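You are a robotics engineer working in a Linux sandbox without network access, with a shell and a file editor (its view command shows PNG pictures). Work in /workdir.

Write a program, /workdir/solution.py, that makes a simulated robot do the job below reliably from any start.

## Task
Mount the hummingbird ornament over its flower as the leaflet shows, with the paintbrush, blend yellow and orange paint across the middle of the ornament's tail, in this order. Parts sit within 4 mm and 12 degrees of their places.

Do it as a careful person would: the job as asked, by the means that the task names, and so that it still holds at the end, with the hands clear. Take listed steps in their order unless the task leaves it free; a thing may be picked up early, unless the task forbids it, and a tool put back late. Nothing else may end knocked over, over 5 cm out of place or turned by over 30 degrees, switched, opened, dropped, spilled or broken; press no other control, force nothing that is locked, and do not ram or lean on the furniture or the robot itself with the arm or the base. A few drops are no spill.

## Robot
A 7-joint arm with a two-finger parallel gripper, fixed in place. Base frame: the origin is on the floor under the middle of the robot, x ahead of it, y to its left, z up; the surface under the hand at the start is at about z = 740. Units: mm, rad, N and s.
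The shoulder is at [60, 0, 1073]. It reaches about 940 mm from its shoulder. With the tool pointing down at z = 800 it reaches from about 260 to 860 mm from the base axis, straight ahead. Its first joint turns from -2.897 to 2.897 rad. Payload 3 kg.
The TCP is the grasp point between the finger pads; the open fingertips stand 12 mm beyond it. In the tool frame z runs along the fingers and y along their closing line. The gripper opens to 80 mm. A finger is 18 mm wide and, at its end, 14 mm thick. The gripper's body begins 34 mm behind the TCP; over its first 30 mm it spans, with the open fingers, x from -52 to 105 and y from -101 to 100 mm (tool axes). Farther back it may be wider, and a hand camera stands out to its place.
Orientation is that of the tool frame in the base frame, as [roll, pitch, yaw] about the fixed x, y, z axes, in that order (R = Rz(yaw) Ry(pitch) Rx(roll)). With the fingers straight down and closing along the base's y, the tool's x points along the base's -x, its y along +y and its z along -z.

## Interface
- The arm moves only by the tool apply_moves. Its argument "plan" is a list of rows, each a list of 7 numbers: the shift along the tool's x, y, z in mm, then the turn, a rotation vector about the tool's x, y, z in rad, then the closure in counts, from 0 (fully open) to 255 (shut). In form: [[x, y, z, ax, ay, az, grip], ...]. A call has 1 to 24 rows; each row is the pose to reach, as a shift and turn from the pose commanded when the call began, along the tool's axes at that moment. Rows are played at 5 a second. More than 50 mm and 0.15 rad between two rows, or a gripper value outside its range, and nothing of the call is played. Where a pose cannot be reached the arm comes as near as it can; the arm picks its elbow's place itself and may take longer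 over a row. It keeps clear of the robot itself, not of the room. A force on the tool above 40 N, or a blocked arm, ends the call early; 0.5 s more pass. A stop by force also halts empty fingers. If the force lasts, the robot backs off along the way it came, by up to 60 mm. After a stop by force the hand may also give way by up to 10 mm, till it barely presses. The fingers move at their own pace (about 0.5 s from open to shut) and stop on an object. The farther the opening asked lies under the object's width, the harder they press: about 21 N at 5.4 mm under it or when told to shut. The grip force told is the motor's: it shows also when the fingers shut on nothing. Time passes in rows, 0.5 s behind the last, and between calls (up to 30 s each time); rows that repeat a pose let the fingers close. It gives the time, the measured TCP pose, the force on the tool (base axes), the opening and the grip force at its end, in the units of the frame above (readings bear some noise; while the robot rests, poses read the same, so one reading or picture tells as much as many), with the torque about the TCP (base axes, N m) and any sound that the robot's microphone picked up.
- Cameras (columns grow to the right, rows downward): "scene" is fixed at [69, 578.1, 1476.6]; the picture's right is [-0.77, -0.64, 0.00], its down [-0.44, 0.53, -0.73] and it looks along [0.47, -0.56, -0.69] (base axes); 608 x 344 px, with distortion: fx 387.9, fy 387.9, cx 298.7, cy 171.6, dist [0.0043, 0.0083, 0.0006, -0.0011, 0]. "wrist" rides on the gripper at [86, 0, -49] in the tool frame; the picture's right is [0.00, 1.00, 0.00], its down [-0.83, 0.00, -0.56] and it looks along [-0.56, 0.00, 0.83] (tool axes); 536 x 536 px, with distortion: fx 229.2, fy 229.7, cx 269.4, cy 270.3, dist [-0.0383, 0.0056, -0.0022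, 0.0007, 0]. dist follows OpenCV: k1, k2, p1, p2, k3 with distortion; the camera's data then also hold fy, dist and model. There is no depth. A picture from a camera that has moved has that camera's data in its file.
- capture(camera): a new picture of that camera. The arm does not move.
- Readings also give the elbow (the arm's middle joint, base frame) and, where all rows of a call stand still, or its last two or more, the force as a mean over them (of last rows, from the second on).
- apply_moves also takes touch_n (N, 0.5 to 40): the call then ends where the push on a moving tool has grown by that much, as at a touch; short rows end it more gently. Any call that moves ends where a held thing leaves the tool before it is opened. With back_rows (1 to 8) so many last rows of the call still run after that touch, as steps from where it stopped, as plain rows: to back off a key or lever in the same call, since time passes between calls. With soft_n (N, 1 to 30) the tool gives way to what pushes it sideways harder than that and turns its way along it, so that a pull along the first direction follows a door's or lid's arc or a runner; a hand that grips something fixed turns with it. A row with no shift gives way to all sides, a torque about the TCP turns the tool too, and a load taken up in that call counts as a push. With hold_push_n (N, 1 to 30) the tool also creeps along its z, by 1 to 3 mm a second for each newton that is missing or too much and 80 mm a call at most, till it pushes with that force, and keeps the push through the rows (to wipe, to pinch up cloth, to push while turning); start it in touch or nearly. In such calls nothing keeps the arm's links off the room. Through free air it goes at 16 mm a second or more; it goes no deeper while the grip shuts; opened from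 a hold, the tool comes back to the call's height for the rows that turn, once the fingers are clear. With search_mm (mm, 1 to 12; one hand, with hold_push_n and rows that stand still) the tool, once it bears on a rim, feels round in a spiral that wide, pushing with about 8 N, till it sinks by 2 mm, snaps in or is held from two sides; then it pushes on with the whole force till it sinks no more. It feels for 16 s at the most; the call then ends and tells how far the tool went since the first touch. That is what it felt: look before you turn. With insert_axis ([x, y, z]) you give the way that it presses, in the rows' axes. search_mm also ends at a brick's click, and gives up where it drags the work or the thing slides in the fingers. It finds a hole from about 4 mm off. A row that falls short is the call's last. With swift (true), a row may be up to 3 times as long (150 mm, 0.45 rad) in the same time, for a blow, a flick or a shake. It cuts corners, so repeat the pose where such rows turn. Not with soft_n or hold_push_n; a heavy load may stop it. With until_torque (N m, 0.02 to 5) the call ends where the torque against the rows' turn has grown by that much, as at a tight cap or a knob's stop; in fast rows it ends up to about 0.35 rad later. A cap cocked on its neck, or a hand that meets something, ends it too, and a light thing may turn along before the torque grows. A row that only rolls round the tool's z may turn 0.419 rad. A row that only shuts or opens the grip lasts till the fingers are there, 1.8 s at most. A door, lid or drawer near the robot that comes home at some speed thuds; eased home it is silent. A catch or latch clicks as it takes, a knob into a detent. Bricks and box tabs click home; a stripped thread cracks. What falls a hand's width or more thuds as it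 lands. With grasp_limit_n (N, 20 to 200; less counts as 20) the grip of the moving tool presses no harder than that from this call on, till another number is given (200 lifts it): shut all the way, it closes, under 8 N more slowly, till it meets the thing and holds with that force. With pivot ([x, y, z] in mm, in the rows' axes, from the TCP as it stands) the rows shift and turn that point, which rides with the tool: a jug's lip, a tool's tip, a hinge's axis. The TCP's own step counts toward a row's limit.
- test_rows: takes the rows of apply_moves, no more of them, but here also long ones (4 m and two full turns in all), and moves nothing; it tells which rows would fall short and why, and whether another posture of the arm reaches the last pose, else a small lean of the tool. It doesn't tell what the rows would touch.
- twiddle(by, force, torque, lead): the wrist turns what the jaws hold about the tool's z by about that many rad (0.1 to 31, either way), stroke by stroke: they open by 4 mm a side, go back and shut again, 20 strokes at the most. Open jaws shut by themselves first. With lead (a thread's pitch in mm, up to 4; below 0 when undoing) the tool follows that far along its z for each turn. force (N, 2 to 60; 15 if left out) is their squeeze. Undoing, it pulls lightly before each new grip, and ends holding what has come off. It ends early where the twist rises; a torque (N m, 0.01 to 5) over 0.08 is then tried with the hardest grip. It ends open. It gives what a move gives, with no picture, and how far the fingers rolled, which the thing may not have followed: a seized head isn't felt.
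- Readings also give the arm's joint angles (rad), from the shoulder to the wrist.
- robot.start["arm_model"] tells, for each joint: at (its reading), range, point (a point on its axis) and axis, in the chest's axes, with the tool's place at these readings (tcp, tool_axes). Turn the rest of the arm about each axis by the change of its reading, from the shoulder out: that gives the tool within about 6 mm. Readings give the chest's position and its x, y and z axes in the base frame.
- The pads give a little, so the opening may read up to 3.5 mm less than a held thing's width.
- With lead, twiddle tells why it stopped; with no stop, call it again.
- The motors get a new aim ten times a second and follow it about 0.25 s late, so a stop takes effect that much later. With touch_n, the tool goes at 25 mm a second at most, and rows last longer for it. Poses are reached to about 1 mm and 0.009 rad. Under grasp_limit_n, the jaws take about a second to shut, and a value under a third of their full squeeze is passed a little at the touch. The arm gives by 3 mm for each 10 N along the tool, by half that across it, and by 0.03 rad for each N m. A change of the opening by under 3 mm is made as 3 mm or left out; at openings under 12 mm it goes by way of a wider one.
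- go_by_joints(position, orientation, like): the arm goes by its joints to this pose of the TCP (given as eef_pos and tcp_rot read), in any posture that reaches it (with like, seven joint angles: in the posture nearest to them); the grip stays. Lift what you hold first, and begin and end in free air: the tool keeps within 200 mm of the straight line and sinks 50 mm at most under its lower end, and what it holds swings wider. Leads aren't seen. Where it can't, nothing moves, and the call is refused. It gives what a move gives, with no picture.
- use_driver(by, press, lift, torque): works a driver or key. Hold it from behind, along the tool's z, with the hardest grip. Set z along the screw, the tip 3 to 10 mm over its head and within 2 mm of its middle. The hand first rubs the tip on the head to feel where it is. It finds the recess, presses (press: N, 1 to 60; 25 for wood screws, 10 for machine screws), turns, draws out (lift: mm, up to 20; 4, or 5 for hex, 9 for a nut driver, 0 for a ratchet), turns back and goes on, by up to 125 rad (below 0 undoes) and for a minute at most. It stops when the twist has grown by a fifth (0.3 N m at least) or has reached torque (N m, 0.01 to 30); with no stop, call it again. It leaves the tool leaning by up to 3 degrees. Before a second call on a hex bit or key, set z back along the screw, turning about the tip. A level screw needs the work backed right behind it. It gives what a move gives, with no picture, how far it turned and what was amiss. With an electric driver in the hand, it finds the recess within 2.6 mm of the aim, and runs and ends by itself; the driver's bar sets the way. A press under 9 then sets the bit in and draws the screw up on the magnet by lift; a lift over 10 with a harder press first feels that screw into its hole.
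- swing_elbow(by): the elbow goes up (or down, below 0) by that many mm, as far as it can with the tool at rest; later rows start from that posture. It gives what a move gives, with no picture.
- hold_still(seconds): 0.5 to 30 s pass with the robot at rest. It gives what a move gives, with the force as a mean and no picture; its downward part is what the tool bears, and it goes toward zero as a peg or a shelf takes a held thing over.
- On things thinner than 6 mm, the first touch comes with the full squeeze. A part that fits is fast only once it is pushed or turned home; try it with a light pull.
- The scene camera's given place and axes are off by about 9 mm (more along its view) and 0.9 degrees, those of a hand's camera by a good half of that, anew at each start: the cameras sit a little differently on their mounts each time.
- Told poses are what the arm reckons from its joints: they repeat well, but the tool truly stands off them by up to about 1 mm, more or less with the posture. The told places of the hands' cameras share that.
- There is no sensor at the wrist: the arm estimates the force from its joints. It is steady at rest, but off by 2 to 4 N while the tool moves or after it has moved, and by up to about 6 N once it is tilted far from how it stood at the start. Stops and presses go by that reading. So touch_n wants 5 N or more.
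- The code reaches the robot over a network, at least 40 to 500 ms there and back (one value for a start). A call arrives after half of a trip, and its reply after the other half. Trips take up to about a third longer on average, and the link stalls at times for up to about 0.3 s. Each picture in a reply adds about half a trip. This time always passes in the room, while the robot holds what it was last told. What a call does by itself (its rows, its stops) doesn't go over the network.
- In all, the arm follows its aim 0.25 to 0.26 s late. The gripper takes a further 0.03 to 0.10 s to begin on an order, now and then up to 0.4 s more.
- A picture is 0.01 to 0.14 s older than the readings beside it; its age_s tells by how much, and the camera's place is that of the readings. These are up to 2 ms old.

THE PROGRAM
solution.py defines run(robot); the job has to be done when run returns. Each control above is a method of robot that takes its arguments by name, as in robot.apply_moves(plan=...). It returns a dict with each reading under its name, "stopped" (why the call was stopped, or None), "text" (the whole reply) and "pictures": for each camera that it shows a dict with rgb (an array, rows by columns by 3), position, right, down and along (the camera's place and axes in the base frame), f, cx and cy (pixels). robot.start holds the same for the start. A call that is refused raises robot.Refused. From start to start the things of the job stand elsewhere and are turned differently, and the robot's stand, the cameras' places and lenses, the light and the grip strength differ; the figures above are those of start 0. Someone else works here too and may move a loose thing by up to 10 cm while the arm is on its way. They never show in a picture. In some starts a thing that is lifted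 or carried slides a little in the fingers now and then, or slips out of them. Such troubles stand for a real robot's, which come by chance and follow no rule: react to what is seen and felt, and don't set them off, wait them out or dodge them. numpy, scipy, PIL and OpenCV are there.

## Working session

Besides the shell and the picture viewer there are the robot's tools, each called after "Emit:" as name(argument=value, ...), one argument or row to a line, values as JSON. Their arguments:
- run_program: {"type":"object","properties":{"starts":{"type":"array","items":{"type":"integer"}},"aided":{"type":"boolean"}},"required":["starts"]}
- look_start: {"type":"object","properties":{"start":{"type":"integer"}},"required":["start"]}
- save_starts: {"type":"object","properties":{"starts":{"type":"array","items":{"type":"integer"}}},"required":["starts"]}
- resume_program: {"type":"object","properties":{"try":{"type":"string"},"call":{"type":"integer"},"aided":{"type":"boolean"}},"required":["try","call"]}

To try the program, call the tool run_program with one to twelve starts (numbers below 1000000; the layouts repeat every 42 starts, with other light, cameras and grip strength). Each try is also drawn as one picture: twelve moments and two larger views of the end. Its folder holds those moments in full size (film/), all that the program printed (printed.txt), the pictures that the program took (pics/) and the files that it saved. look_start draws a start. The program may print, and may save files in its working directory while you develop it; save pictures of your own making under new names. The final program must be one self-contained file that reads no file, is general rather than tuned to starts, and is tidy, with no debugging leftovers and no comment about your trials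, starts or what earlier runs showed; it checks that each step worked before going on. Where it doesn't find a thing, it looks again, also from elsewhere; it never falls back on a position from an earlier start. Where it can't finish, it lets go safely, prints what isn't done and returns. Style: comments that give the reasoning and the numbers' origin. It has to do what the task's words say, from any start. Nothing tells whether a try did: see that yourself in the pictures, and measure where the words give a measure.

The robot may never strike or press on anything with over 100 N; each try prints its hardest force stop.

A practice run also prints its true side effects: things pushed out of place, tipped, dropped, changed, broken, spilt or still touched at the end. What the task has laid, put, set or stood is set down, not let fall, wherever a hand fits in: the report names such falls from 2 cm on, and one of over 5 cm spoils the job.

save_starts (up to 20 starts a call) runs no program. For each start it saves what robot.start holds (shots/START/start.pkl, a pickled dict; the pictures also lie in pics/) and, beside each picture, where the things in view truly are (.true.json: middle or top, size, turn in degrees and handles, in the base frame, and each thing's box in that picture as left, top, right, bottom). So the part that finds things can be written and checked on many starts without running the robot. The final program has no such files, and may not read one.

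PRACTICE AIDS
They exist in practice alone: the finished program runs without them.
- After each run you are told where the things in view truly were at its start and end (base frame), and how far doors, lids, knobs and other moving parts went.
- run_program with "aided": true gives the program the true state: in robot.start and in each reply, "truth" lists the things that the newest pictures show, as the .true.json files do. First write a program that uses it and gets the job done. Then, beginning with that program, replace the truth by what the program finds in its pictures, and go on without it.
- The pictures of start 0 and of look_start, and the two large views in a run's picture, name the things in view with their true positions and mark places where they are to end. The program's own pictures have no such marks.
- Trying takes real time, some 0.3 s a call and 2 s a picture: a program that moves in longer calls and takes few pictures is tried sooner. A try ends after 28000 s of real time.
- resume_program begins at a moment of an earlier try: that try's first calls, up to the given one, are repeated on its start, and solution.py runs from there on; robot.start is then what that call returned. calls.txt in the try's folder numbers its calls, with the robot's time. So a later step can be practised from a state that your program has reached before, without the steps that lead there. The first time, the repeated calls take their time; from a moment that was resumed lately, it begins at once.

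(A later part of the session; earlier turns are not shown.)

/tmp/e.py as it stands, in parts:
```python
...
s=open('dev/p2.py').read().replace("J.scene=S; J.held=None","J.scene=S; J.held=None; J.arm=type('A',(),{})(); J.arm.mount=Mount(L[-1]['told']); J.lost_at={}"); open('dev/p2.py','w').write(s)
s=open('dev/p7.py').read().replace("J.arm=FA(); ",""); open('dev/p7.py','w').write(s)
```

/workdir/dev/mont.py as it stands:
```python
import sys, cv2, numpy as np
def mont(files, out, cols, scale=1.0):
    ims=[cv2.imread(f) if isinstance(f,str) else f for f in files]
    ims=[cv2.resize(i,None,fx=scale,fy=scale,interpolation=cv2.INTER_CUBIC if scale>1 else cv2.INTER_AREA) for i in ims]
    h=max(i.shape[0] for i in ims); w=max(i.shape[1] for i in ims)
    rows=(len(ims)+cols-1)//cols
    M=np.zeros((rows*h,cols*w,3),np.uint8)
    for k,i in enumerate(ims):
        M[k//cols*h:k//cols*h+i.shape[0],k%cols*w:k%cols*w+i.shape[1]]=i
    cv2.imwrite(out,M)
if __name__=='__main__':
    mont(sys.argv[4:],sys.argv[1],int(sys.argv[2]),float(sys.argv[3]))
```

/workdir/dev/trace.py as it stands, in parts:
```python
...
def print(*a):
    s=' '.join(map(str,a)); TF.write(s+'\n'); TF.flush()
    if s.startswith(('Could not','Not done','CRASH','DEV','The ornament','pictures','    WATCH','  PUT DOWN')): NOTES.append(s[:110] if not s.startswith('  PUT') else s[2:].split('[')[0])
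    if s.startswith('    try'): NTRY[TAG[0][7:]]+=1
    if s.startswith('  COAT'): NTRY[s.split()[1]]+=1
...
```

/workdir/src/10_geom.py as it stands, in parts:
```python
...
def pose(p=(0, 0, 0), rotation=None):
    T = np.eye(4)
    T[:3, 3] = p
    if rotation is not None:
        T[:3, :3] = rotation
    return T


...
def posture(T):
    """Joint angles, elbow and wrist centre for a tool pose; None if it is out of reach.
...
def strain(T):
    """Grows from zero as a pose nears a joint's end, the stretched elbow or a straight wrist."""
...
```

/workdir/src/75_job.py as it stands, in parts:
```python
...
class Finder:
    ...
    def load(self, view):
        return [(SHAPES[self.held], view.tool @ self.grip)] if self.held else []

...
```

View /workdir/dev/a.png

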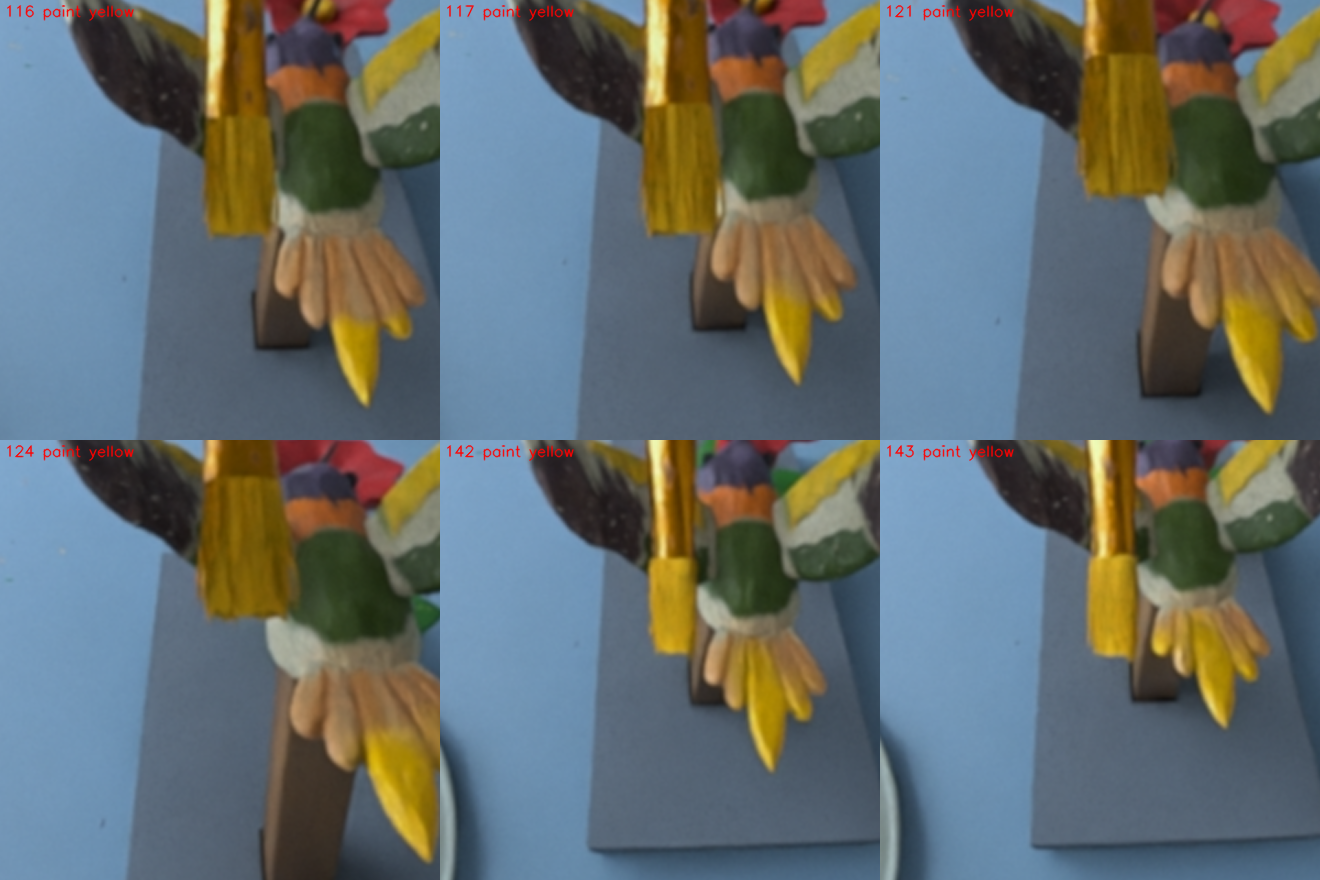

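```bash
cd /workdir && for r in 027_start56 027_start73 027_start74 027_start78 027_start82; do echo == $r; awk '/PAINT/{f=1} f' runs/$r/trace.txt | grep -E "take brush|grip|tints|COAT|hover|Could" | cut -c1-110 | sed 's/truth//' | head -32; done | cut -c1-105
```

```text
== 027_start56
  take brush #219 at [8.4, 0.0, 8.9] z [0.17, 0.0, -0.98] y [0.0, -1.0, 0.0]
  hover #231 brush dir in face [0.85, 0.05, -0.53] strain 0.0 aside [3.0, 15.0, 18.0]
    grip p87 q0.95 [-0.2, -0.2] 0.3  d[-0.1, 0.3, 1.1] yaw-10.0 tilt32 z[757.0, 860.0] 
    grip p88 q0.92 [-0.1, -0.8] 1.1  d[0.6, 0.3, 1.5] yaw-10.0 tilt30 z[759.0, 857.0] 
  hover #237 brush dir in face [-0.73, 0.0, -0.68] strain 0.0 aside [-8.0, -13.0, 18.0]
    grip p89 q0.98 [-0.1, -0.1] -0.4  d[0.0, -0.0, 1.7] yaw-30.0 tilt24 z[867.0, 949.0] 
    tints p89 [0.0, 0.0, 0.0, 0.0, 0.0, 0.0, 0.0] nan 0
    grip p90 q0.97 [-0.2, -0.5] 1.2  d[0.1, -0.1, 1.8] yaw-31.0 tilt22 z[870.0, 945.0] 
    tints p90 [1.2, 1.3, 1.2, 1.2, 0.7, 1.3, 0.5] nan 0
  COAT yellow 0 thin 1
  hover #249 brush dir in face [0.85, 0.05, -0.53] strain 0.0 aside [3.0, 15.0, 18.0]
    grip p91 q0.90 [0.1, -0.1] 0.2  d[0.7, 0.3, 2.2] yaw-10.0 tilt30 z[758.0, 856.0] 
    grip p92 q0.89 [-0.0, 0.0] 0.6  d[0.8, 0.0, 2.2] yaw-11.0 tilt30 z[759.0, 856.0] 
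  hover #255 brush dir in face [-0.73, 0.0, -0.68] strain 0.0 aside [-8.0, -13.0, 18.0]
    grip p93 q0.97 [-0.1, 0.2] 0.2  d[-0.6, -0.4, 2.1] yaw-31.0 tilt23 z[868.0, 947.0] 
    tints p93 [1.1, 1.2, 1.2, 1.1, 0.7, 1.3, 0.5] nan 0
    grip p94 q0.98 [-0.1, 0.1] 0.3  d[-0.4, 0.3, 2.0] yaw-31.0 tilt23 z[868.0, 946.0] 
    tints p94 [1.1, 1.3, 1.3, 1.2, 1.1, 1.2, 1.2] nan 0
  COAT yellow 1 thin 0
  hover #261 brush dir in face [0.85, 0.05, -0.53] strain 0.0 aside [-3.0, -15.0, 18.0]
    grip p95 q0.80 [-1.0, 1.3] 1.4  d[0.6, 0.3, -0.0] yaw-11.0 tilt32 z[756.0, 860.0] 
    grip p96 q0.87 [-1.1, -0.6] 0.9  d[0.1, -0.1, 1.4] yaw-10.0 tilt29 z[760.0, 856.0] 
  hover #267 brush dir in face [-0.73, 0.0, -0.68] strain 0.0 aside [-8.0, -13.0, 18.0]
    grip p97 q0.95 [-0.0, 0.0] 0.2  d[-0.2, 0.3, 0.9] yaw-31.0 tilt23 z[867.0, 948.0] 
    tints p97 [0.0, 0.0, 0.0, 0.0, 0.0, 0.0, 0.0] nan 0
    grip p98 q0.89 [-0.5, -0.4] 0.9  d[-0.5, -0.1, 2.0] yaw-30.0 tilt22 z[870.0, 945.0] 
    tints p98 [1.0, 1.0, 0.9, 0.8, 0.7, 0.7, 0.4] nan 0
  COAT orange 0 thin 1
  hover #279 brush dir in face [0.85, 0.05, -0.53] strain 0.0 aside [-3.0, -15.0, 18.0]
    grip p99 q0.79 [0.1, 0.0] 0.4  d[-0.0, -0.3, 1.7] yaw-11.0 tilt30 z[759.0, 856.0] 
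    grip p100 q0.83 [0.0, 0.1] 0.4  d[0.1, -0.0, 1.3] yaw-11.0 tilt30 z[758.0, 856.0] 
  hover #285 brush dir in face [-0.73, 0.0, -0.68] strain 0.0 aside [-8.0, -13.0, 18.0]
== 027_start73
  take brush #230 at [8.4, 0.0, 8.9] z [0.17, 0.0, -0.98] y [0.0, -1.0, 0.0]
  hover #238 brush dir in face [-0.85, -0.01, -0.53] strain 0.0 aside [-8.0, 13.0, 18.0]
    grip p90 q0.77 [-0.2, -0.1] 1.0  d[1.1, -0.2, 1.0] yaw-150.0 tilt31 z[758.0, 858.0] 
    grip p91 q0.76 [-0.3, -0.1] 2.8  d[0.4, -0.1, 0.6] yaw-150.0 tilt29 z[760.0, 856.0] 
  hover #246 brush dir in face [0.78, -0.04, -0.62] strain 0.0 aside [5.0, 16.0, 18.0]
    grip p92 q0.87 [-0.0, -0.0] 0.0  d[1.8, 0.6, 0.1] yaw10.0 tilt56 z[867.0, 1022.0] 
    tints p92 [0.0, 0.0, 0.0, 0.0, 0.0, 0.0, -4.5] nan 7
    grip p93 q0.86 [-0.4, -0.0] 2.3  d[1.8, 0.8, -0.0] yaw9.0 tilt54 z[869.0, 1020.0] 
    tints p93 [1.2, 1.4, 1.2, 1.4, 1.2, 1.1, -3.9] nan 7
  COAT yellow 0 thin 0
  hover #259 brush dir in face [-0.85, -0.01, -0.53] strain 0.2 aside [7.0, -13.0, 18.0]
    grip p94 q0.68 [0.1, -0.0] 0.2  d[0.1, -0.7, 0.8] yaw-150.0 tilt32 z[755.0, 859.0] 
    grip p95 q0.66 [-0.4, -0.4] 2.3  d[0.9, 0.2, 0.9] yaw-150.0 tilt29 z[758.0, 855.0] 
  hover #266 brush dir in face [0.78, -0.04, -0.62] strain 0.0 aside [5.0, 16.0, 18.0]
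    grip p96 q0.86 [0.1, -0.1] -0.0  d[2.2, 1.4, -0.4] yaw10.0 tilt56 z[867.0, 1020.0] 
    tints p96 [0.0, 0.0, 0.0, 0.0, 0.0, 0.0, 0.0] nan 1
    grip p97 q0.88 [-0.1, -0.4] 0.7  d[2.6, 1.1, -0.2] yaw10.0 tilt54 z[868.0, 1019.0] 
    tints p97 [0.9, 0.9, 0.8, 0.8, 1.1, 0.4, 0.8] nan 1
  COAT orange 0 thin 1
  hover #279 brush dir in face [-0.83, -0.15, -0.53] strain 0.0 aside [10.0, -11.0, 18.0]
    grip p98 q0.64 [-0.0, 0.1] 0.2  d[0.5, -1.2, 2.0] yaw-140.0 tilt31 z[756.0, 857.0] 
    grip p99 q0.59 [-0.2, -0.3] 1.2  d[0.5, -0.6, 1.5] yaw-140.0 tilt30 z[758.0, 856.0] 
  hover #286 brush dir in face [0.78, -0.04, -0.62] strain 0.0 aside [5.0, 16.0, 18.0]
    grip p100 q0.87 [0.0, 0.2] 0.2  d[1.8, 0.8, -0.1] yaw11.0 tilt55 z[868.0, 1020.0] 
    tints p100 [0.9, 0.9, 0.8, 0.6, 1.0, 0.5, 0.8] nan 1
    grip p101 q0.85 [-0.0, 0.1] 0.2  d[2.2, 1.2, 0.7] yaw10.0 tilt55 z[868.0, 1021.0] 
    tints p101 [1.0, 0.9, 0.7, 0.9, 1.0, 0.8, 0.7] nan 1
  COAT orange 1 thin 0
    grip p102 q0.95 [0.0, 0.2] 0.5  d[1.8, -0.3, 1.0] yaw-116.0 tilt2 z[765.0, 782.0] 
== 027_start74
  take brush #230 at [-2.0, 1.5, 6.8] z [0.0, -0.21, -0.98] y [0.0, -0.98, 0.21]
  hover #238 brush dir in face [0.85, -0.0, -0.53] strain 0.0 aside [16.0, 15.0, 18.0]
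    grip p89 q0.75 [-0.2, -0.8] -0.2  d[1.7, 1.1, 0.4] yaw1.0 tilt35 z[755.0, 861.0] 
    grip p90 q0.74 [-0.2, 0.3] 1.6  d[1.8, 0.7, 0.5] yaw0.0 tilt30 z[759.0, 856.0] 
  hover #244 brush dir in face [-0.74, 0.06, -0.68] strain 0.0 aside [-12.0, -18.0, 18.0]
    grip p91 q0.92 [-0.0, 0.2] 0.3  d[1.3, -0.1, 1.3] yaw-80.0 tilt24 z[866.0, 949.0] 
    tints p91 [0.0, 0.0, 0.0, 0.0, 0.0, 0.0, 0.0] nan 0
    grip p92 q0.89 [-0.3, 0.5] 3.7  d[1.4, 0.1, 0.6] yaw-80.0 tilt21 z[871.0, 945.0] 
    tints p92 [1.2, 1.0, 1.3, 1.2, 1.2, 1.3, 0.8] nan 0
  COAT yellow 0 thin 0
  hover #257 brush dir in face [0.83, -0.15, -0.53] strain 0.0 aside [13.0, -18.0, 18.0]
    grip p93 q0.67 [0.3, 0.4] -0.1  d[0.5, 0.9, 0.3] yaw-10.0 tilt32 z[756.0, 859.0] 
    grip p94 q0.76 [0.5, -1.1] 1.5  d[1.8, 0.8, 1.4] yaw-10.0 tilt29 z[760.0, 856.0] 
  hover #263 brush dir in face [-0.74, 0.06, -0.68] strain 0.0 aside [-12.0, -18.0, 18.0]
    grip p95 q0.88 [1.3, 0.2] 0.1  d[1.8, 0.1, 0.8] yaw-80.0 tilt24 z[866.0, 947.0] 
    tints p95 [0.0, 0.0, 0.0, 0.0, 0.0, 0.0, 0.0] nan 0
    grip p96 q0.88 [-0.3, 0.6] 3.7  d[1.2, 0.8, 0.8] yaw-80.0 tilt21 z[871.0, 944.0] 
    tints p96 [0.8, 0.8, 0.8, 0.9, 0.3, 0.5, 0.0] nan 0
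  COAT orange 0 thin 3
  hover #275 brush dir in face [0.84, 0.15, -0.53] strain 0.1 aside [19.0, -12.0, 18.0]
    grip p97 q0.59 [1.1, -1.2] -1.0  d[2.1, 1.2, 1.8] yaw11.0 tilt31 z[756.0, 858.0] 
    grip p98 q0.50 [-0.2, 0.3] 1.0  d[2.2, 1.0, 2.0] yaw10.0 tilt29 z[758.0, 854.0] 
  hover #281 brush dir in face [-0.74, 0.06, -0.68] strain 0.0 aside [-12.0, -18.0, 18.0]
    grip p99 q0.86 [0.1, 0.4] 0.5  d[2.2, 0.0, 1.2] yaw-79.0 tilt23 z[867.0, 946.0] 
    tints p99 [1.0, 1.0, 1.0, 1.0, 0.4, 0.6, 0.1] nan 0
    grip p100 q0.83 [-0.3, 0.4] 2.3  d[1.5, 0.1, 1.6] yaw-79.0 tilt21 z[870.0, 944.0] 
    tints p100 [1.0, 0.9, 1.3, 0.9, 1.0, 0.6, 0.5] nan 0
  COAT orange 1 thin 0
    grip p101 q0.77 [-0.0, -0.0] -0.1  d[0.4, 1.7, 2.0] yaw11.0 tilt14 z[762.0, 799.0] 
== 027_start78
  take brush #218 at [48.6, 0.0, 9.7] z [-0.26, 0.0, -0.97] y [0.0, 1.0, 0.0]
    grip p85 q0.92 [-1.0, 0.7] -0.8  d[1.2, 1.0, -0.3] yaw0.0 tilt0 z[768.0, 779.0] 
  take brush #236 at [18.6, 0.0, 9.4] z [0.34, 0.0, -0.94] y [0.0, -1.0, 0.0]
Could not paint the tail yellow: the arm was stopped on its way.
  take brush #268 at [16.5, 0.0, 9.5] z [0.5, 0.0, -0.87] y [0.0, -1.0, 0.0]
Could not paint the tail yellow: the arm was stopped on its way.
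  take brush #297 at [18.9, 0.0, 8.5] z [0.34, 0.0, -0.94] y [0.0, -1.0, 0.0]
  hover #306 brush dir in face [-0.76, -0.08, -0.64] strain 0.3 aside [-10.0, 11.0, 18.0]
    grip p115 q0.92 [-0.4, 0.2] 0.5  d[0.2, -1.7, 2.6] yaw-140.0 tilt123 z[755.0, 878.0] 
    grip p116 q0.92 [-1.4, 0.3] 6.5  d[0.5, -0.4, 0.4] yaw-140.0 tilt125 z[759.0, 870.0] 
  hover #312 brush dir in face [-0.74, -0.03, -0.67] strain 0.1 aside [-15.0, -3.0, 18.0]
    grip p117 q0.98 [-0.5, -0.3] 0.5  d[1.6, -0.4, 1.4] yaw-80.0 tilt129 z[864.0, 953.0] 
    tints p117 [0.0, 0.0, 0.0, 0.0, 0.0, 0.0, 0.0] nan 0
    grip p118 q0.95 [-1.0, -0.5] 6.0  d[0.8, -0.1, 1.0] yaw-79.0 tilt130 z[870.0, 945.0] 
    tints p118 [1.3, 1.4, 1.4, 1.3, 1.3, 1.4, 1.4] nan 0
  COAT yellow 0 thin 0
  hover #324 brush dir in face [-0.76, -0.08, -0.64] strain 0.2 aside [10.0, -11.0, 18.0]
    grip p119 q0.91 [-0.1, 0.0] -0.2  d[1.5, -0.5, 0.9] yaw-140.0 tilt121 z[753.0, 881.0] 
    grip p120 q0.78 [-0.6, -1.0] 5.1  d[0.3, -0.3, 0.9] yaw-139.0 tilt124 z[759.0, 874.0] 
  hover #330 brush dir in face [-0.74, -0.03, -0.67] strain 0.1 aside [-15.0, -3.0, 18.0]
    grip p121 q0.90 [0.1, -0.0] 0.3  d[1.5, -0.6, 0.6] yaw-80.0 tilt129 z[863.0, 955.0] 
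    tints p121 [0.0, 0.0, 0.0, 0.0, 0.0, 0.0, 0.0] nan 0
    grip p122 q0.81 [-1.7, -0.8] 5.8  d[1.3, -0.9, 0.3] yaw-80.0 tilt131 z[869.0, 946.0] 
    tints p122 [1.1, 1.2, 1.0, 1.1, 0.9, 0.9, 0.6] nan 0
  COAT orange 0 thin 0
    grip p123 q0.54 [-0.1, 0.7] 0.5  d[1.2, 1.2, -0.6] yaw79.0 tilt135 z[768.0, 783.0] 
== 027_start82
  take brush #185 at [12.6, 0.0, 9.7] z [-0.26, 0.0, -0.97] y [0.0, -1.0, -0.0]
    grip p74 q0.81 [-0.4, 0.4] -1.0  d[0.2, -0.9, 1.3] yaw0.0 tilt0 z[769.0, 780.0] 
  take brush #204 at [22.0, 0.0, 8.0] z [0.0, 0.0, -1.0] y [0.0, -1.0, 0.0]
  hover #213 brush dir in face [0.85, 0.06, -0.53] strain 0.0 aside [3.0, 15.0, 18.0]
    grip p79 q0.86 [-0.8, -0.6] -1.7  d[-0.3, -0.9, 0.5] yaw-10.0 tilt33 z[756.0, 863.0] 
    grip p80 q0.81 [-0.4, -0.3] 2.6  d[-0.3, -1.2, 1.0] yaw-10.0 tilt29 z[759.0, 855.0] 
  hover #219 brush dir in face [0.87, 0.02, -0.49] strain 0.1 aside [5.0, -14.0, 18.0]
    grip p81 q0.69 [-0.0, -0.1] -0.2  d[0.3, -1.5, 0.7] yaw20.0 tilt48 z[867.0, 1006.0] 
    tints p81 [0.0, 0.0, 0.0, 0.0, -9.0, 0.0, -4.5] nan 10
    grip p82 q0.66 [-0.3, -0.3] 0.8  d[0.2, -1.3, 1.8] yaw20.0 tilt46 z[869.0, 1005.0] 
    tints p82 [1.2, 1.2, 1.1, 1.4, -9.0, 1.2, -4.1] nan 10
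  COAT yellow 0 thin 0
  hover #232 brush dir in face [0.62, -0.45, -0.64] strain 0.0 aside [11.0, 10.0, 18.0]
    grip p83 q0.91 [0.1, -0.0] 0.1  d[0.3, -0.8, 1.6] yaw-50.0 tilt39 z[756.0, 876.0] 
    grip p84 q0.90 [-0.4, -0.4] 1.5  d[-0.3, -1.2, 1.6] yaw-50.0 tilt37 z[758.0, 874.0] 
  hover #240 brush dir in face [0.87, 0.02, -0.49] strain 0.1 aside [-5.0, 14.0, 18.0]
    grip p85 q0.68 [0.9, -0.3] 0.9  d[1.0, -1.1, 1.2] yaw20.0 tilt46 z[869.0, 1005.0] 
    tints p85 [0.0, 0.0, 0.0, 0.0, 0.0, 0.0, 0.0] nan 2
    grip p86 q0.71 [-0.6, 0.2] 0.3  d[1.2, -1.1, 1.8] yaw20.0 tilt47 z[868.0, 1006.0] 
    tints p86 [0.9, 1.0, 0.9, 1.0, 0.6, 0.9, 0.3] nan 2
  COAT orange 0 thin 1
  hover #253 brush dir in face [0.62, -0.45, -0.64] strain 0.0 aside [11.0, 10.0, 18.0]
    grip p87 q0.92 [-0.2, 0.2] -0.2  d[-0.2, -0.7, 1.3] yaw-50.0 tilt39 z[757.0, 877.0] 
    grip p88 q0.89 [-0.6, -0.5] 2.5  d[0.3, -0.3, 1.8] yaw-50.0 tilt36 z[759.0, 873.0] 
  hover #260 brush dir in face [0.05, -0.84, -0.54] strain 0.0 aside [15.0, 3.0, 18.0]
    grip p89 q0.89 [0.3, 0.0] 0.5  d[0.3, -0.8, 1.2] yaw-80.0 tilt31 z[868.0, 968.0] 
    tints p89 [0.4, 0.4, 0.3, 0.4, 0.3, 0.4, 0.1] nan 3
    grip p90 q0.91 [-0.2, -0.4] 3.1  d[-0.6, 0.1, 1.2] yaw-80.0 tilt29 z[870.0, 964.0] 
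    tints p90 [0.9, 0.9, 0.7, 0.9, 0.8, 1.1, 0.7] nan 3
  COAT orange 1 thin 1
    grip p91 q0.63 [-0.3, 0.4] -0.1  d[1.1, -0.3, 0.7] yaw169.0 tilt3 z[771.0, 789.0] 
```

```bash
cd /workdir && python3 dev/v3.py 027_start95 114r,115r,119r,123r,126r,141r 100 1.5 6 220; cp dev/a.png dev/b1.png; python3 dev/v3.py 027_start74 89r,90r,91r,92r,94r,96r 100 1.5 6 220; cp dev/a.png dev/b2.png;  python3 dev/v3.py 027_start56 87r,88r,89r,90r,92r,94r 100 1.5 6 220; python3 -c "
import cv2,numpy as np
cv2.imwrite('dev/a.png',np.vstack([cv2.imread('dev/'+f) for f in ('b1.png','b2.png','a.png')]))"; grep -h gripper_force runs/027_start95/calls.txt | head -3; grep -n "grasp_limit" runs/027_start95/trace.txt | head -3; head -c 1500 runs/027_start95/calls.txt
```

```text
5:    #34 1 {'grasp_limit_n': 25.0} -> z811.2 gap14.0 F[0.7, 1.0, -0.7] 
89:    #178 1 {'grasp_limit_n': 25.0} -> z789.2 gap8.0 F[-3.0, 0.5, -1.4] 
99:    #200 1 {'grasp_limit_n': 25.0} -> z759.6 gap15.7 F[0.8, 2.1, 2.9] 
1 3.6 s apply_moves
2 3.7 s capture
3 5.2 s apply_moves
4 5.2 s capture
5 7.5 s apply_moves
6 7.6 s capture
7 10.0 s apply_moves
8 10.1 s capture
9 12.5 s apply_moves
10 12.6 s capture
11 16.5 s apply_moves
12 16.6 s capture
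13 18.8 s apply_moves
14 18.9 s capture
15 29.4 s apply_moves
16 29.7 s capture
17 31.7 s apply_moves
18 31.8 s capture
19 35.6 s apply_moves
20 35.7 s capture
21 39.6 s apply_moves
22 39.7 s capture
23 41.9 s apply_moves
24 42.0 s capture
25 62.1 s apply_moves
26 62.2 s capture
27 65.5 s apply_moves
28 65.5 s capture
29 71.7 s apply_moves
30 74.3 s apply_moves
31 74.4 s capture
32 77.7 s apply_moves
33 77.8 s capture
34 79.2 s apply_moves
35 81.8 s apply_moves
36 87.4 s apply_moves
37 91.0 s apply_moves
38 91.1 s capture
39 93.0 s apply_moves
40 93.1 s capture
41 94.6 s apply_moves
42 94.7 s capture
43 99.1 s apply_moves
44 100.7 s apply_moves
45 100.8 s capture
46 102.2 s apply_moves
47 102.3 s capture
48 104.0 s apply_moves
49 104.0 s capture
50 108.7 s apply_moves
51 110.1 s apply_moves
52 112.2 s apply_moves
53 114.4 s apply_moves
54 116.0 s hold_still
55 117.0 s apply_moves
56 117.1 s capture
57 119.0 s apply_moves
58 119.0 s capture
59 120.5 s apply_moves
60 120.6 s capture
61 125.3 s apply_moves
62 127.1 s apply_moves
63 127.2 s capture
64 128.7 s apply_moves
65 128.8 s capture
66 130.0 s apply_moves
67 130.1 s capture
68 135.1 s apply_moves
69 136.9 s apply_moves
70 137.0 s capture
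71 140.0 s apply_moves
72 141.4 s apply_moves
73 141.5 s capture
```

View /workdir/dev/a.png

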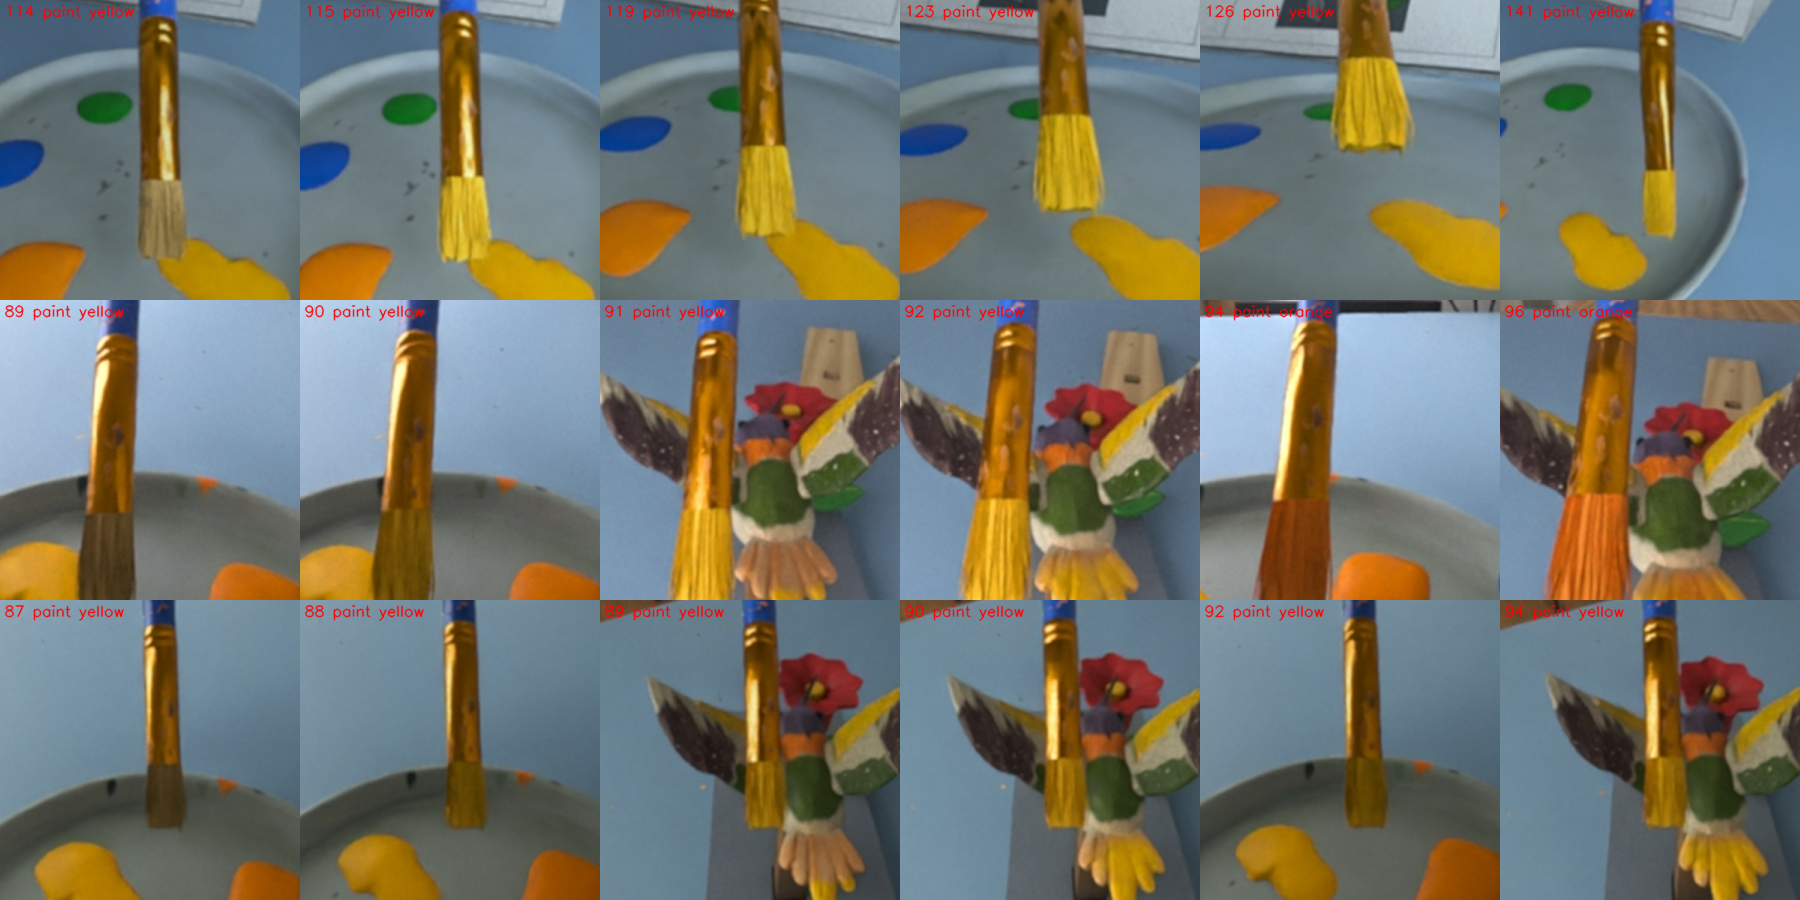

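```bash
cd /workdir && cat > dev/b1.py <<'E'
import sys,pickle,numpy as np,math
np.set_printoptions(precision=1,suppress=True,linewidth=170)
for run in sys.argv[1:]:
    L=pickle.load(open(f'/workdir/runs/{run}/log.pkl','rb')); last=None; P=None; print(run)
    for k,l in enumerate(L):
        t={x['name']:x for x in l['truth'] or []}
        P=t.get('slate plinth',P)
        if 'bird' in l['mounted'] and 'hummingbird ornament' in t:
            a=math.radians(P['yaw']); R=np.array([[math.cos(a),math.sin(a),0],[-math.sin(a),math.cos(a),0],[0,0,1]])
            b=t['hummingbird ornament']; d=R@(np.array(b['centre'])-P['centre']); s=(d.round(0).tolist(),b['yaw']-P['yaw'],b['tilt'],t.get('oak post',{}).get('tilt'))
            if s[:3]!=last: print('   ',k,l['tag'],d,s[1:],'grip',l['last']['gripper_force'])
            last=s[:3]
    del L
E
python3 dev/b1.py 027_start95 027_start56 027_start73 027_start74 027_start78 027_start82 025_start59 025_start44
```

```text
027_start95
    101 confirm bird [-26.6   6.7  99. ] (0.0, 0, 0) grip 0.0
    117 paint yellow [-27.6   6.4  99. ] (0.0, 0, 0) grip 25.7
    121 paint yellow [-27.9   7.3  99. ] (-1.0, 0, 0) grip 25.7
    125 paint yellow [-27.9   7.3  99. ] (0.0, 0, 0) grip 24.9
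    143 paint yellow [-23.8   7.7  99. ] (3.0, 3, 3) grip 23.4
    147 paint yellow [-21.6   7.4  99. ] (3.0, 3, 3) grip 23.4
    151 paint yellow [-22.5   7.1  99. ] (-2.0, 3, 3) grip 23.2
027_start56
    76 confirm bird [-26.   7.  99.] (1.0, 0, 0) grip 0.0
    90 paint yellow [-26.8   6.5  99. ] (0.0, 0, 0) grip 23.8
027_start73
    79 confirm bird [-26.9   7.7  99. ] (1.0, 0, 0) grip 0.1
    93 paint yellow [-26.9   7.7  99. ] (0.0, 0, 0) grip 28.0
027_start74
    77 confirm bird [-27.2   6.8  99. ] (2.0, 0, 0) grip 0.0
027_start78
    74 confirm bird [-26.3   6.7  99. ] (1.0, 0, 0) grip 0.1
    118 paint yellow [-26.3   6.7  99. ] (0.0, 0, 0) grip 26.0
    122 paint orange [-27.3   6.9  99. ] (0.0, 0, 0) grip 25.1
027_start82
    63 confirm bird [-26.    7.4  99. ] (0.0, 0, 0) grip 0.0
    82 paint yellow [-27.2   6.8  99. ] (0.0, 0, 0) grip 23.0
025_start59
    72 confirm bird [-26.7   6.9  99. ] (0.0, 0, 0) grip 0.0
025_start44
    79 confirm bird [-26.2   6.9  99. ] (1.0, 0, 0) grip 0.1
    95 paint yellow [-27.5   6.3  99. ] (0.0, 0, 0) grip 28.1
    99 paint orange [-27.5   6.3  99. ] (1.0, 0, 0) grip 27.9
    103 paint orange [-27.5   6.3  99. ] (0.0, 0, 0) grip 28.0
```

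```bash
cd /workdir && cat > dev/j1.py <<'E'
exec(open('/workdir/dev/ld.py').read())
L=pickle.load(open('runs/027_start95/log.pkl','rb'))
for k in (116,120,121,124,125,150):
    l=L[k]['last']; T=pose(l['eef_pos'],Rotation.from_euler('xyz',l['tcp_rot']).as_matrix())
    print(k,l['eef_pos'],T[:3,2].round(2),[x for a,x in l.items() if 'joint' in a],posture(T)[0].round(2),l['elbow'],round(strain(T),2))
print(L[0]['last'].keys())
import pickle
s=pickle.load(open('shots/0/start.pkl','rb')); print([j['range'] for j in s['arm_model']['joints']] if 'joints' in s['arm_model'] else s['arm_model'])
E
python3 dev/j1.py; cat dev/ld.py; cat dev/res.py dev/x2.py
```

```text
116 [382.7, 596.0, 912.6] [-0.11 -0.29 -0.95] [[0.735, 0.838, 0.52, 1.279, -0.4, 1.442, -3.082], [5.585, -0.698]] [ 1.09  0.77  0.    1.29 -0.04  1.39 -3.27] [242.1, 219.9, 1231.1] 0.03
120 [384.7, 599.2, 911.7] [-0.14 -0.39 -0.91] [[0.808, 0.958, 0.496, 1.051, -0.414, 1.648, -3.1], [5.585, -0.524]] [ 1.09  0.9   0.    1.06 -0.06  1.6  -3.26] [239.1, 243.8, 1196.1] 0.03
121 [384.6, 599.2, 911.1] [-0.14 -0.38 -0.91] [[0.798, 0.958, 0.513, 1.056, -0.424, 1.644, -3.101], [5.585, -0.524]] [ 1.09  0.89  0.    1.07 -0.05  1.59 -3.27] [240.9, 242.9, 1196.1] 0.04
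124 [384.3, 601.0, 909.5] [-0.18 -0.48 -0.86] [[0.925, 1.155, 0.45, 0.668, -0.421, 1.915, -3.154], [5.411, -0.524]] [ 1.1   1.11  0.    0.69 -0.06  1.88 -3.26] [222.9, 277.0, 1133.0] 0.41
125 [531.3, 658.9, 808.5] [-0.21  0.58 -0.79] [[0.819, 1.084, 0.091, 1.157, 0.791, 0.723, -1.628], [3.84, -2.618]] [ 0.88  1.08  0.    1.15  0.89  0.75 -1.66] [272.0, 237.0, 1148.1] 0.02
150 [386.4, 605.2, 909.8] [-0.17 -0.46 -0.87] [[1.072, 1.093, 0.061, 0.723, -0.113, 1.836, -3.253], [5.585, -0.349]] [ 1.1   1.09  0.    0.72 -0.07  1.84 -3.27] [208.0, 282.1, 1145.0] 0.3
dict_keys(['stopped', 'text', 'time_s', 'eef_pos', 'tcp_rot', 'contact_force', 'ft_torque', 'finger_gap', 'gripper_force', 'joint angles', 'elbow', "joints allow a turn about the tool's z of", 'chest position', 'chest axes'])
{'at': [-0.00087, -0.37577, -0.43459, 2.45812, -0.18099, 1.03428, -0.31486], 'range': [[-2.86234, 2.86234], [-1.72788, 1.72788], [-2.86234, 2.86234], [0.10472, 3.03687], [-2.86234, 2.86234], [-0.57596, 3.12414], [-3.64774, 2.07694]], 'point': [[60.0, 0.0, 0.0], [60.0, 0.0, 0.0], [-55.9, 0.1, 294.0], [13.6, -34.7, 321.4], [362.2, -164.0, 194.9], [362.2, -164.0, 194.9], [445.9, -191.3, 87.9]], 'axis': [[0.0, 0.0, 1.0], [0.0009, 1.0, 0.0], [-0.3669, 0.0003, 0.9303], [0.3924, 0.9067, 0.1545], [0.8171, -0.2666, -0.5112], [0.31, 0.9507, -0.0002], [-0.0001, -0.0002, -1.0]], 'slides': [False, False, False, False, False, False, False], 'tcp': [445.9, -191.3, -12.1], 'tool_axes': [[-1.0, 0.0003, 0.0001], [0.0003, 1.0, -0.0002], [-0.0001, -0.0002, -1.0]]}
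import sys,pickle,glob,re,time,json
sys.path.insert(0,'/workdir/dev')
from mont import mont
for f in sorted(glob.glob('/workdir/src/[1-8]*.py')): exec(compile(open(f).read(),f,'exec'))
np.set_printoptions(precision=2,suppress=True,linewidth=170)
def tcp(last): return pose(last['eef_pos'],Rotation.from_euler('xyz',last['tcp_rot']).as_matrix())
def loadlog(path):
    L=pickle.load(open(path+'/log.pkl','rb'))
    m=Mount(pose((86,0,-49),Rotation.from_euler('xyz',[-34.2,0,90],degrees=True).as_matrix()))
    V=[]
    for l in L:
        v=View(l['pic'],m,l['last']['finger_gap']); v.tag=l['tag']; v.truth=l.get('truth'); v.last=l['last']; V.append(v)
    return V
def truthof(V,name):
    for v in V:
        for t in v.truth or []:
            if t['name']==name: return t
def tpose(t): return shift(t['centre'][0],t['centre'][1],t['foot_top_z'][0])@turn(t['yaw']*DEG*Z)
def draw(v,items,c=None,r=90,s=3,txt=''):
    if c is None: c=v.project(apply(items[0][1],items[0][0].middle))
    x0,y0=int(c[0]-r),int(c[1]-r)
    im=cv2.warpAffine(np.ascontiguousarray(v.rgb[...,::-1]),np.float32([[s,0,-x0*s],[0,s,-y0*s]]),(int(2*r*s),)*2,flags=cv2.INTER_CUBIC)
    for k,(sh,T) in enumerate(items):
        p,n=outline(v,sh,T,spacing=2.5)
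        for u in v.project(apply(T,p)): cv2.circle(im,(int(round((u[0]-x0)*s*8)),int(round((u[1]-y0)*s*8))),6,[(255,0,255),(0,255,255),(255,255,0),(0,0,255)][k%4],-1,cv2.LINE_AA,3)
    im=np.ascontiguousarray(im[::-1,::-1]); cv2.putText(im,txt,(4,16),0,0.5,(0,0,255),1,cv2.LINE_AA)
    return im
def calrun(run,verbose=True):
    V=loadlog('runs/'+run); m=V[0].mount
    S=np.array([inverse(tcp(v.last))@v.told for v in V]); m.told=pose(S[:,:3,3].mean(0),Rotation.from_matrix(S[:,:3,:3]).mean().as_matrix())
    T0=tpose(truthof(V,'slate plinth'))
    P=[v for v in V if v.tag=='plinth']+[v for v in V if v.tag=='survey' and (sample(v.unhidden(),v.project(apply(T0,PLINTH.corners)))>0.9).all()]
    T,s=calibrate(P,PLINTH,T0); m.calibrated=True
    if verbose: print(run,len(P),round(s,2),m.error[:3,3],rotvec(m.error)/DEG,(inverse(T0)@T)[:3,3],rotvec(inverse(T0)@T)/DEG)
    return V
def shapefit(make,p0,groups,spread,reaches=(5,4,4,3,3,2,2,2),prior=3.0,pervw=0.3):
    """make(p)->(pieces,marks); groups: list of [views,T]"""
    p=np.array(p0,float); NP=len(p); spread=np.array(spread,float)
    def flat(p):
        pc,mk=make(p); return [np.asarray(a,float) for a in list(pc)+list(mk)],len(pc)
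    allv=[(v,g) for g,(vs,_) in enumerate(groups) for v in vs]; Ts=[T for _,T in groups]; E=np.zeros((len(allv),3))
    for reach in reaches:
        base,npc=flat(p); D=[flat(p+1e-3*e)[0] for e in np.eye(NP)]
        MS=[np.concatenate([b[:,:,None]]+[((d[k]-b)/1e-3)[:,:,None] for d in D],2) for k,b in enumerate(base)]
        n=NP+6*len(groups)+3*len(allv); H=np.zeros((n,n)); gr=np.zeros(n); R=[]
        for k,(v,g) in enumerate(allv):
            T=shift(*E[k])@Ts[g]
            rims=[rim(v.project(apply(T,m[:,:,0])),m.reshape(len(m),-1),1.5) for m in MS]
            own=np.concatenate([np.full(len(r[0]),j) for j,r in enumerate(rims)]); M=np.vstack([r[0] for r in rims]).reshape(-1,3,NP+1); N=np.vstack([r[1] for r in rims])
            px=v.project(apply(T,M[:,:,0])); o=px+1.5*N; keep=sample(v.unhidden(),px)>0.99
            for j,(_,_,(s,f)) in enumerate(rims[:npc]): keep&=(own==j)|(own>=npc)|((o@s.T-f).max(1)>0)
            M,N,px=M[keep],N[keep],px[keep]; off,ok=find_edges(v,px,N,reach); M,N,px,off=M[ok],N[ok],px[ok],off[ok]
            P=M[:,:,0]; J3=np.stack([((v.project(apply(T,P+1e-3*e))-px)*N).sum(1)/1e-3 for e in np.eye(3)],1)
            J=np.zeros((len(P),n)); J[:,:NP]=np.einsum('ni,nij->nj',J3,M[:,:,1:]); J[:,NP+6*g:NP+6*g+6]=np.c_[J3,np.cross(P,J3)]
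            o=NP+6*len(groups)+3*k; J[:,o:o+3]=J3@T[:3,:3].T
            w=1/(1+(off/(0.25*reach))**2); H+=(J.T*w)@J; gr+=(J.T*w)@off; R.append(off)
        pr=np.r_[np.full(NP,1/prior**2),np.tile(1/np.maximum(spread,1e-5)**2,len(groups)),np.full(3*len(allv),1/pervw**2*4)]
        cur=np.r_[p-p0,np.zeros(6*len(groups)),E.ravel()]
        d=np.linalg.solve(H+np.diag(pr),gr-pr*cur); p+=d[:NP]
        for g in range(len(groups)): Ts[g]=Ts[g]@twist(d[NP+6*g:])
        E+=d[NP+6*len(groups):].reshape(-1,3); R=np.concatenate(R)
    print('resid',round(np.median(abs(R)),2),round((abs(R)<1).mean(),2),'p',np.round(p,1).tolist())
    sh=Shape(*make(p)); return p,sh,Ts,[(v,shift(*E[k])@Ts[g]) for k,(v,g) in enumerate(allv)]
# res.py RUN CALL -> dev/state.py: what the program knew at the last picture before that call
__name__='x'
exec(open('/workdir/dev/v3.py').read())
import base64,zlib
V=load2(sys.argv[1]); call=int(sys.argv[2])
later=[v for v in V if v.l['n']>call]; l=(later[0] if later else V[-1]).l
if 'table' in V[-1].l: table,fix=V[-1].l['table'],V[-1].l['fixtures']
else:
    S=Scene((69,578,1476)); S.table=table_outline(Evidence(V[:13])); S.poses=dict(l['poses']); S.add_wall(); table,fix=S.table.points[S.table.vertices],S.fixtures
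st=dict(poses={k:T.tolist() for k,T in l['poses'].items()},mounted=l['mounted'],held=l['held'],grip=None if l['grip'] is None else l['grip'].tolist(),error=l['error'].tolist(),told=l['told'].tolist(),table=table.tolist(),fixtures=fix.round().tolist(),colour=V[0].mount.table_colour.tolist(),extra=l.get('extra'))
print('state of call',l['n'],'held',l['held'],'mounted',l['mounted'])
open('dev/state.py','w').write(f'''
import base64,zlib
STATE=pickle.loads(zlib.decompress(base64.b64decode({base64.b64encode(zlib.compress(pickle.dumps(st)))!r})))
def restored(cls,robot):
    S=STATE; robot.start=dict(robot.start); robot.start['pictures']={{'wrist':robot.r.capture(camera='wrist')['pictures']['wrist'],'scene':{{'position':(69,578,1476)}}}}
    job=cls(robot); s,m=job.scene,job.arm.mount
    s.poses={{k:np.array(T) for k,T in S['poses'].items()}}; s.mounted=S['mounted']; s.table=ConvexHull(S['table']); s.fixtures=np.array(S['fixtures'])
    m.error,m.told,m.calibrated,m.table_colour=np.array(S['error']),np.array(S['told']),True,np.array(S['colour'])
    job.arm.closure=255 if S['held'] else int(round(255*(1-min(80,job.arm.gap)/80)))
    if S['held']: job.held,job.grip=S['held'],np.array(S['grip'])
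    if S['extra']:
        for k,x in S['extra'].items(): setattr(job,k,Grasp(*x) if k=='grasp' and x else x)
    return job
''')

def _run(robot):
    job=restored(Job,robot)
    print(job.work())
```

```bash
cd /workdir && cat > dev/r1.py <<'E'
# extracts pictures of held rods
import sys,pickle,glob
out=[]
for run in sorted(glob.glob('runs/02[2-7]*')):
    try: L=pickle.load(open(run+'/log.pkl','rb'))
    except Exception as e: print(run,e); continue
    if 'colour' not in L[-1]: print(run,'no colour'); 
    seen={}
    for k,l in enumerate(L):
        if l['held'] in('post','stem') and l['tag'].startswith('insert'):
            fresh=L[k-1]['held']!=l['held']
            if fresh: seen[l['held']]=(0,l['grip'])
            if l['held'] not in seen: continue
            n,g=seen[l['held']]; seen[l['held']]=(n+1,g)
            if n<3: out.append(dict(l,run=run[5:],k=k,first=g,told=L[-1]['told'],error=L[-1]['error'],colour=L[-1].get('colour'),fixtures=None))
    print(run,len(out)); del L
pickle.dump(out,open('dev/rods.pkl','wb'))
E
python3 dev/r1.py; ls -la dev/rods.pkl
```

```text
runs/022_start3 6
runs/022_start30 12
runs/023_start10 18
runs/023_start17 24
runs/023_start30 30
runs/023_start6 36
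runs/024_start17 [Errno 2] No such file or directory: 'runs/024_start17/log.pkl'
runs/025_start44 42
runs/025_start59 48
runs/025_start66 48
runs/025_start73 48
runs/027_start56 54
runs/027_start66 60
runs/027_start73 66
runs/027_start74 72
runs/027_start75 78
runs/027_start78 84
runs/027_start82 90
runs/027_start95 96
-rw-r--r-- 1 agent agent 83169365 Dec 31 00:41 dev/rods.pkl
```

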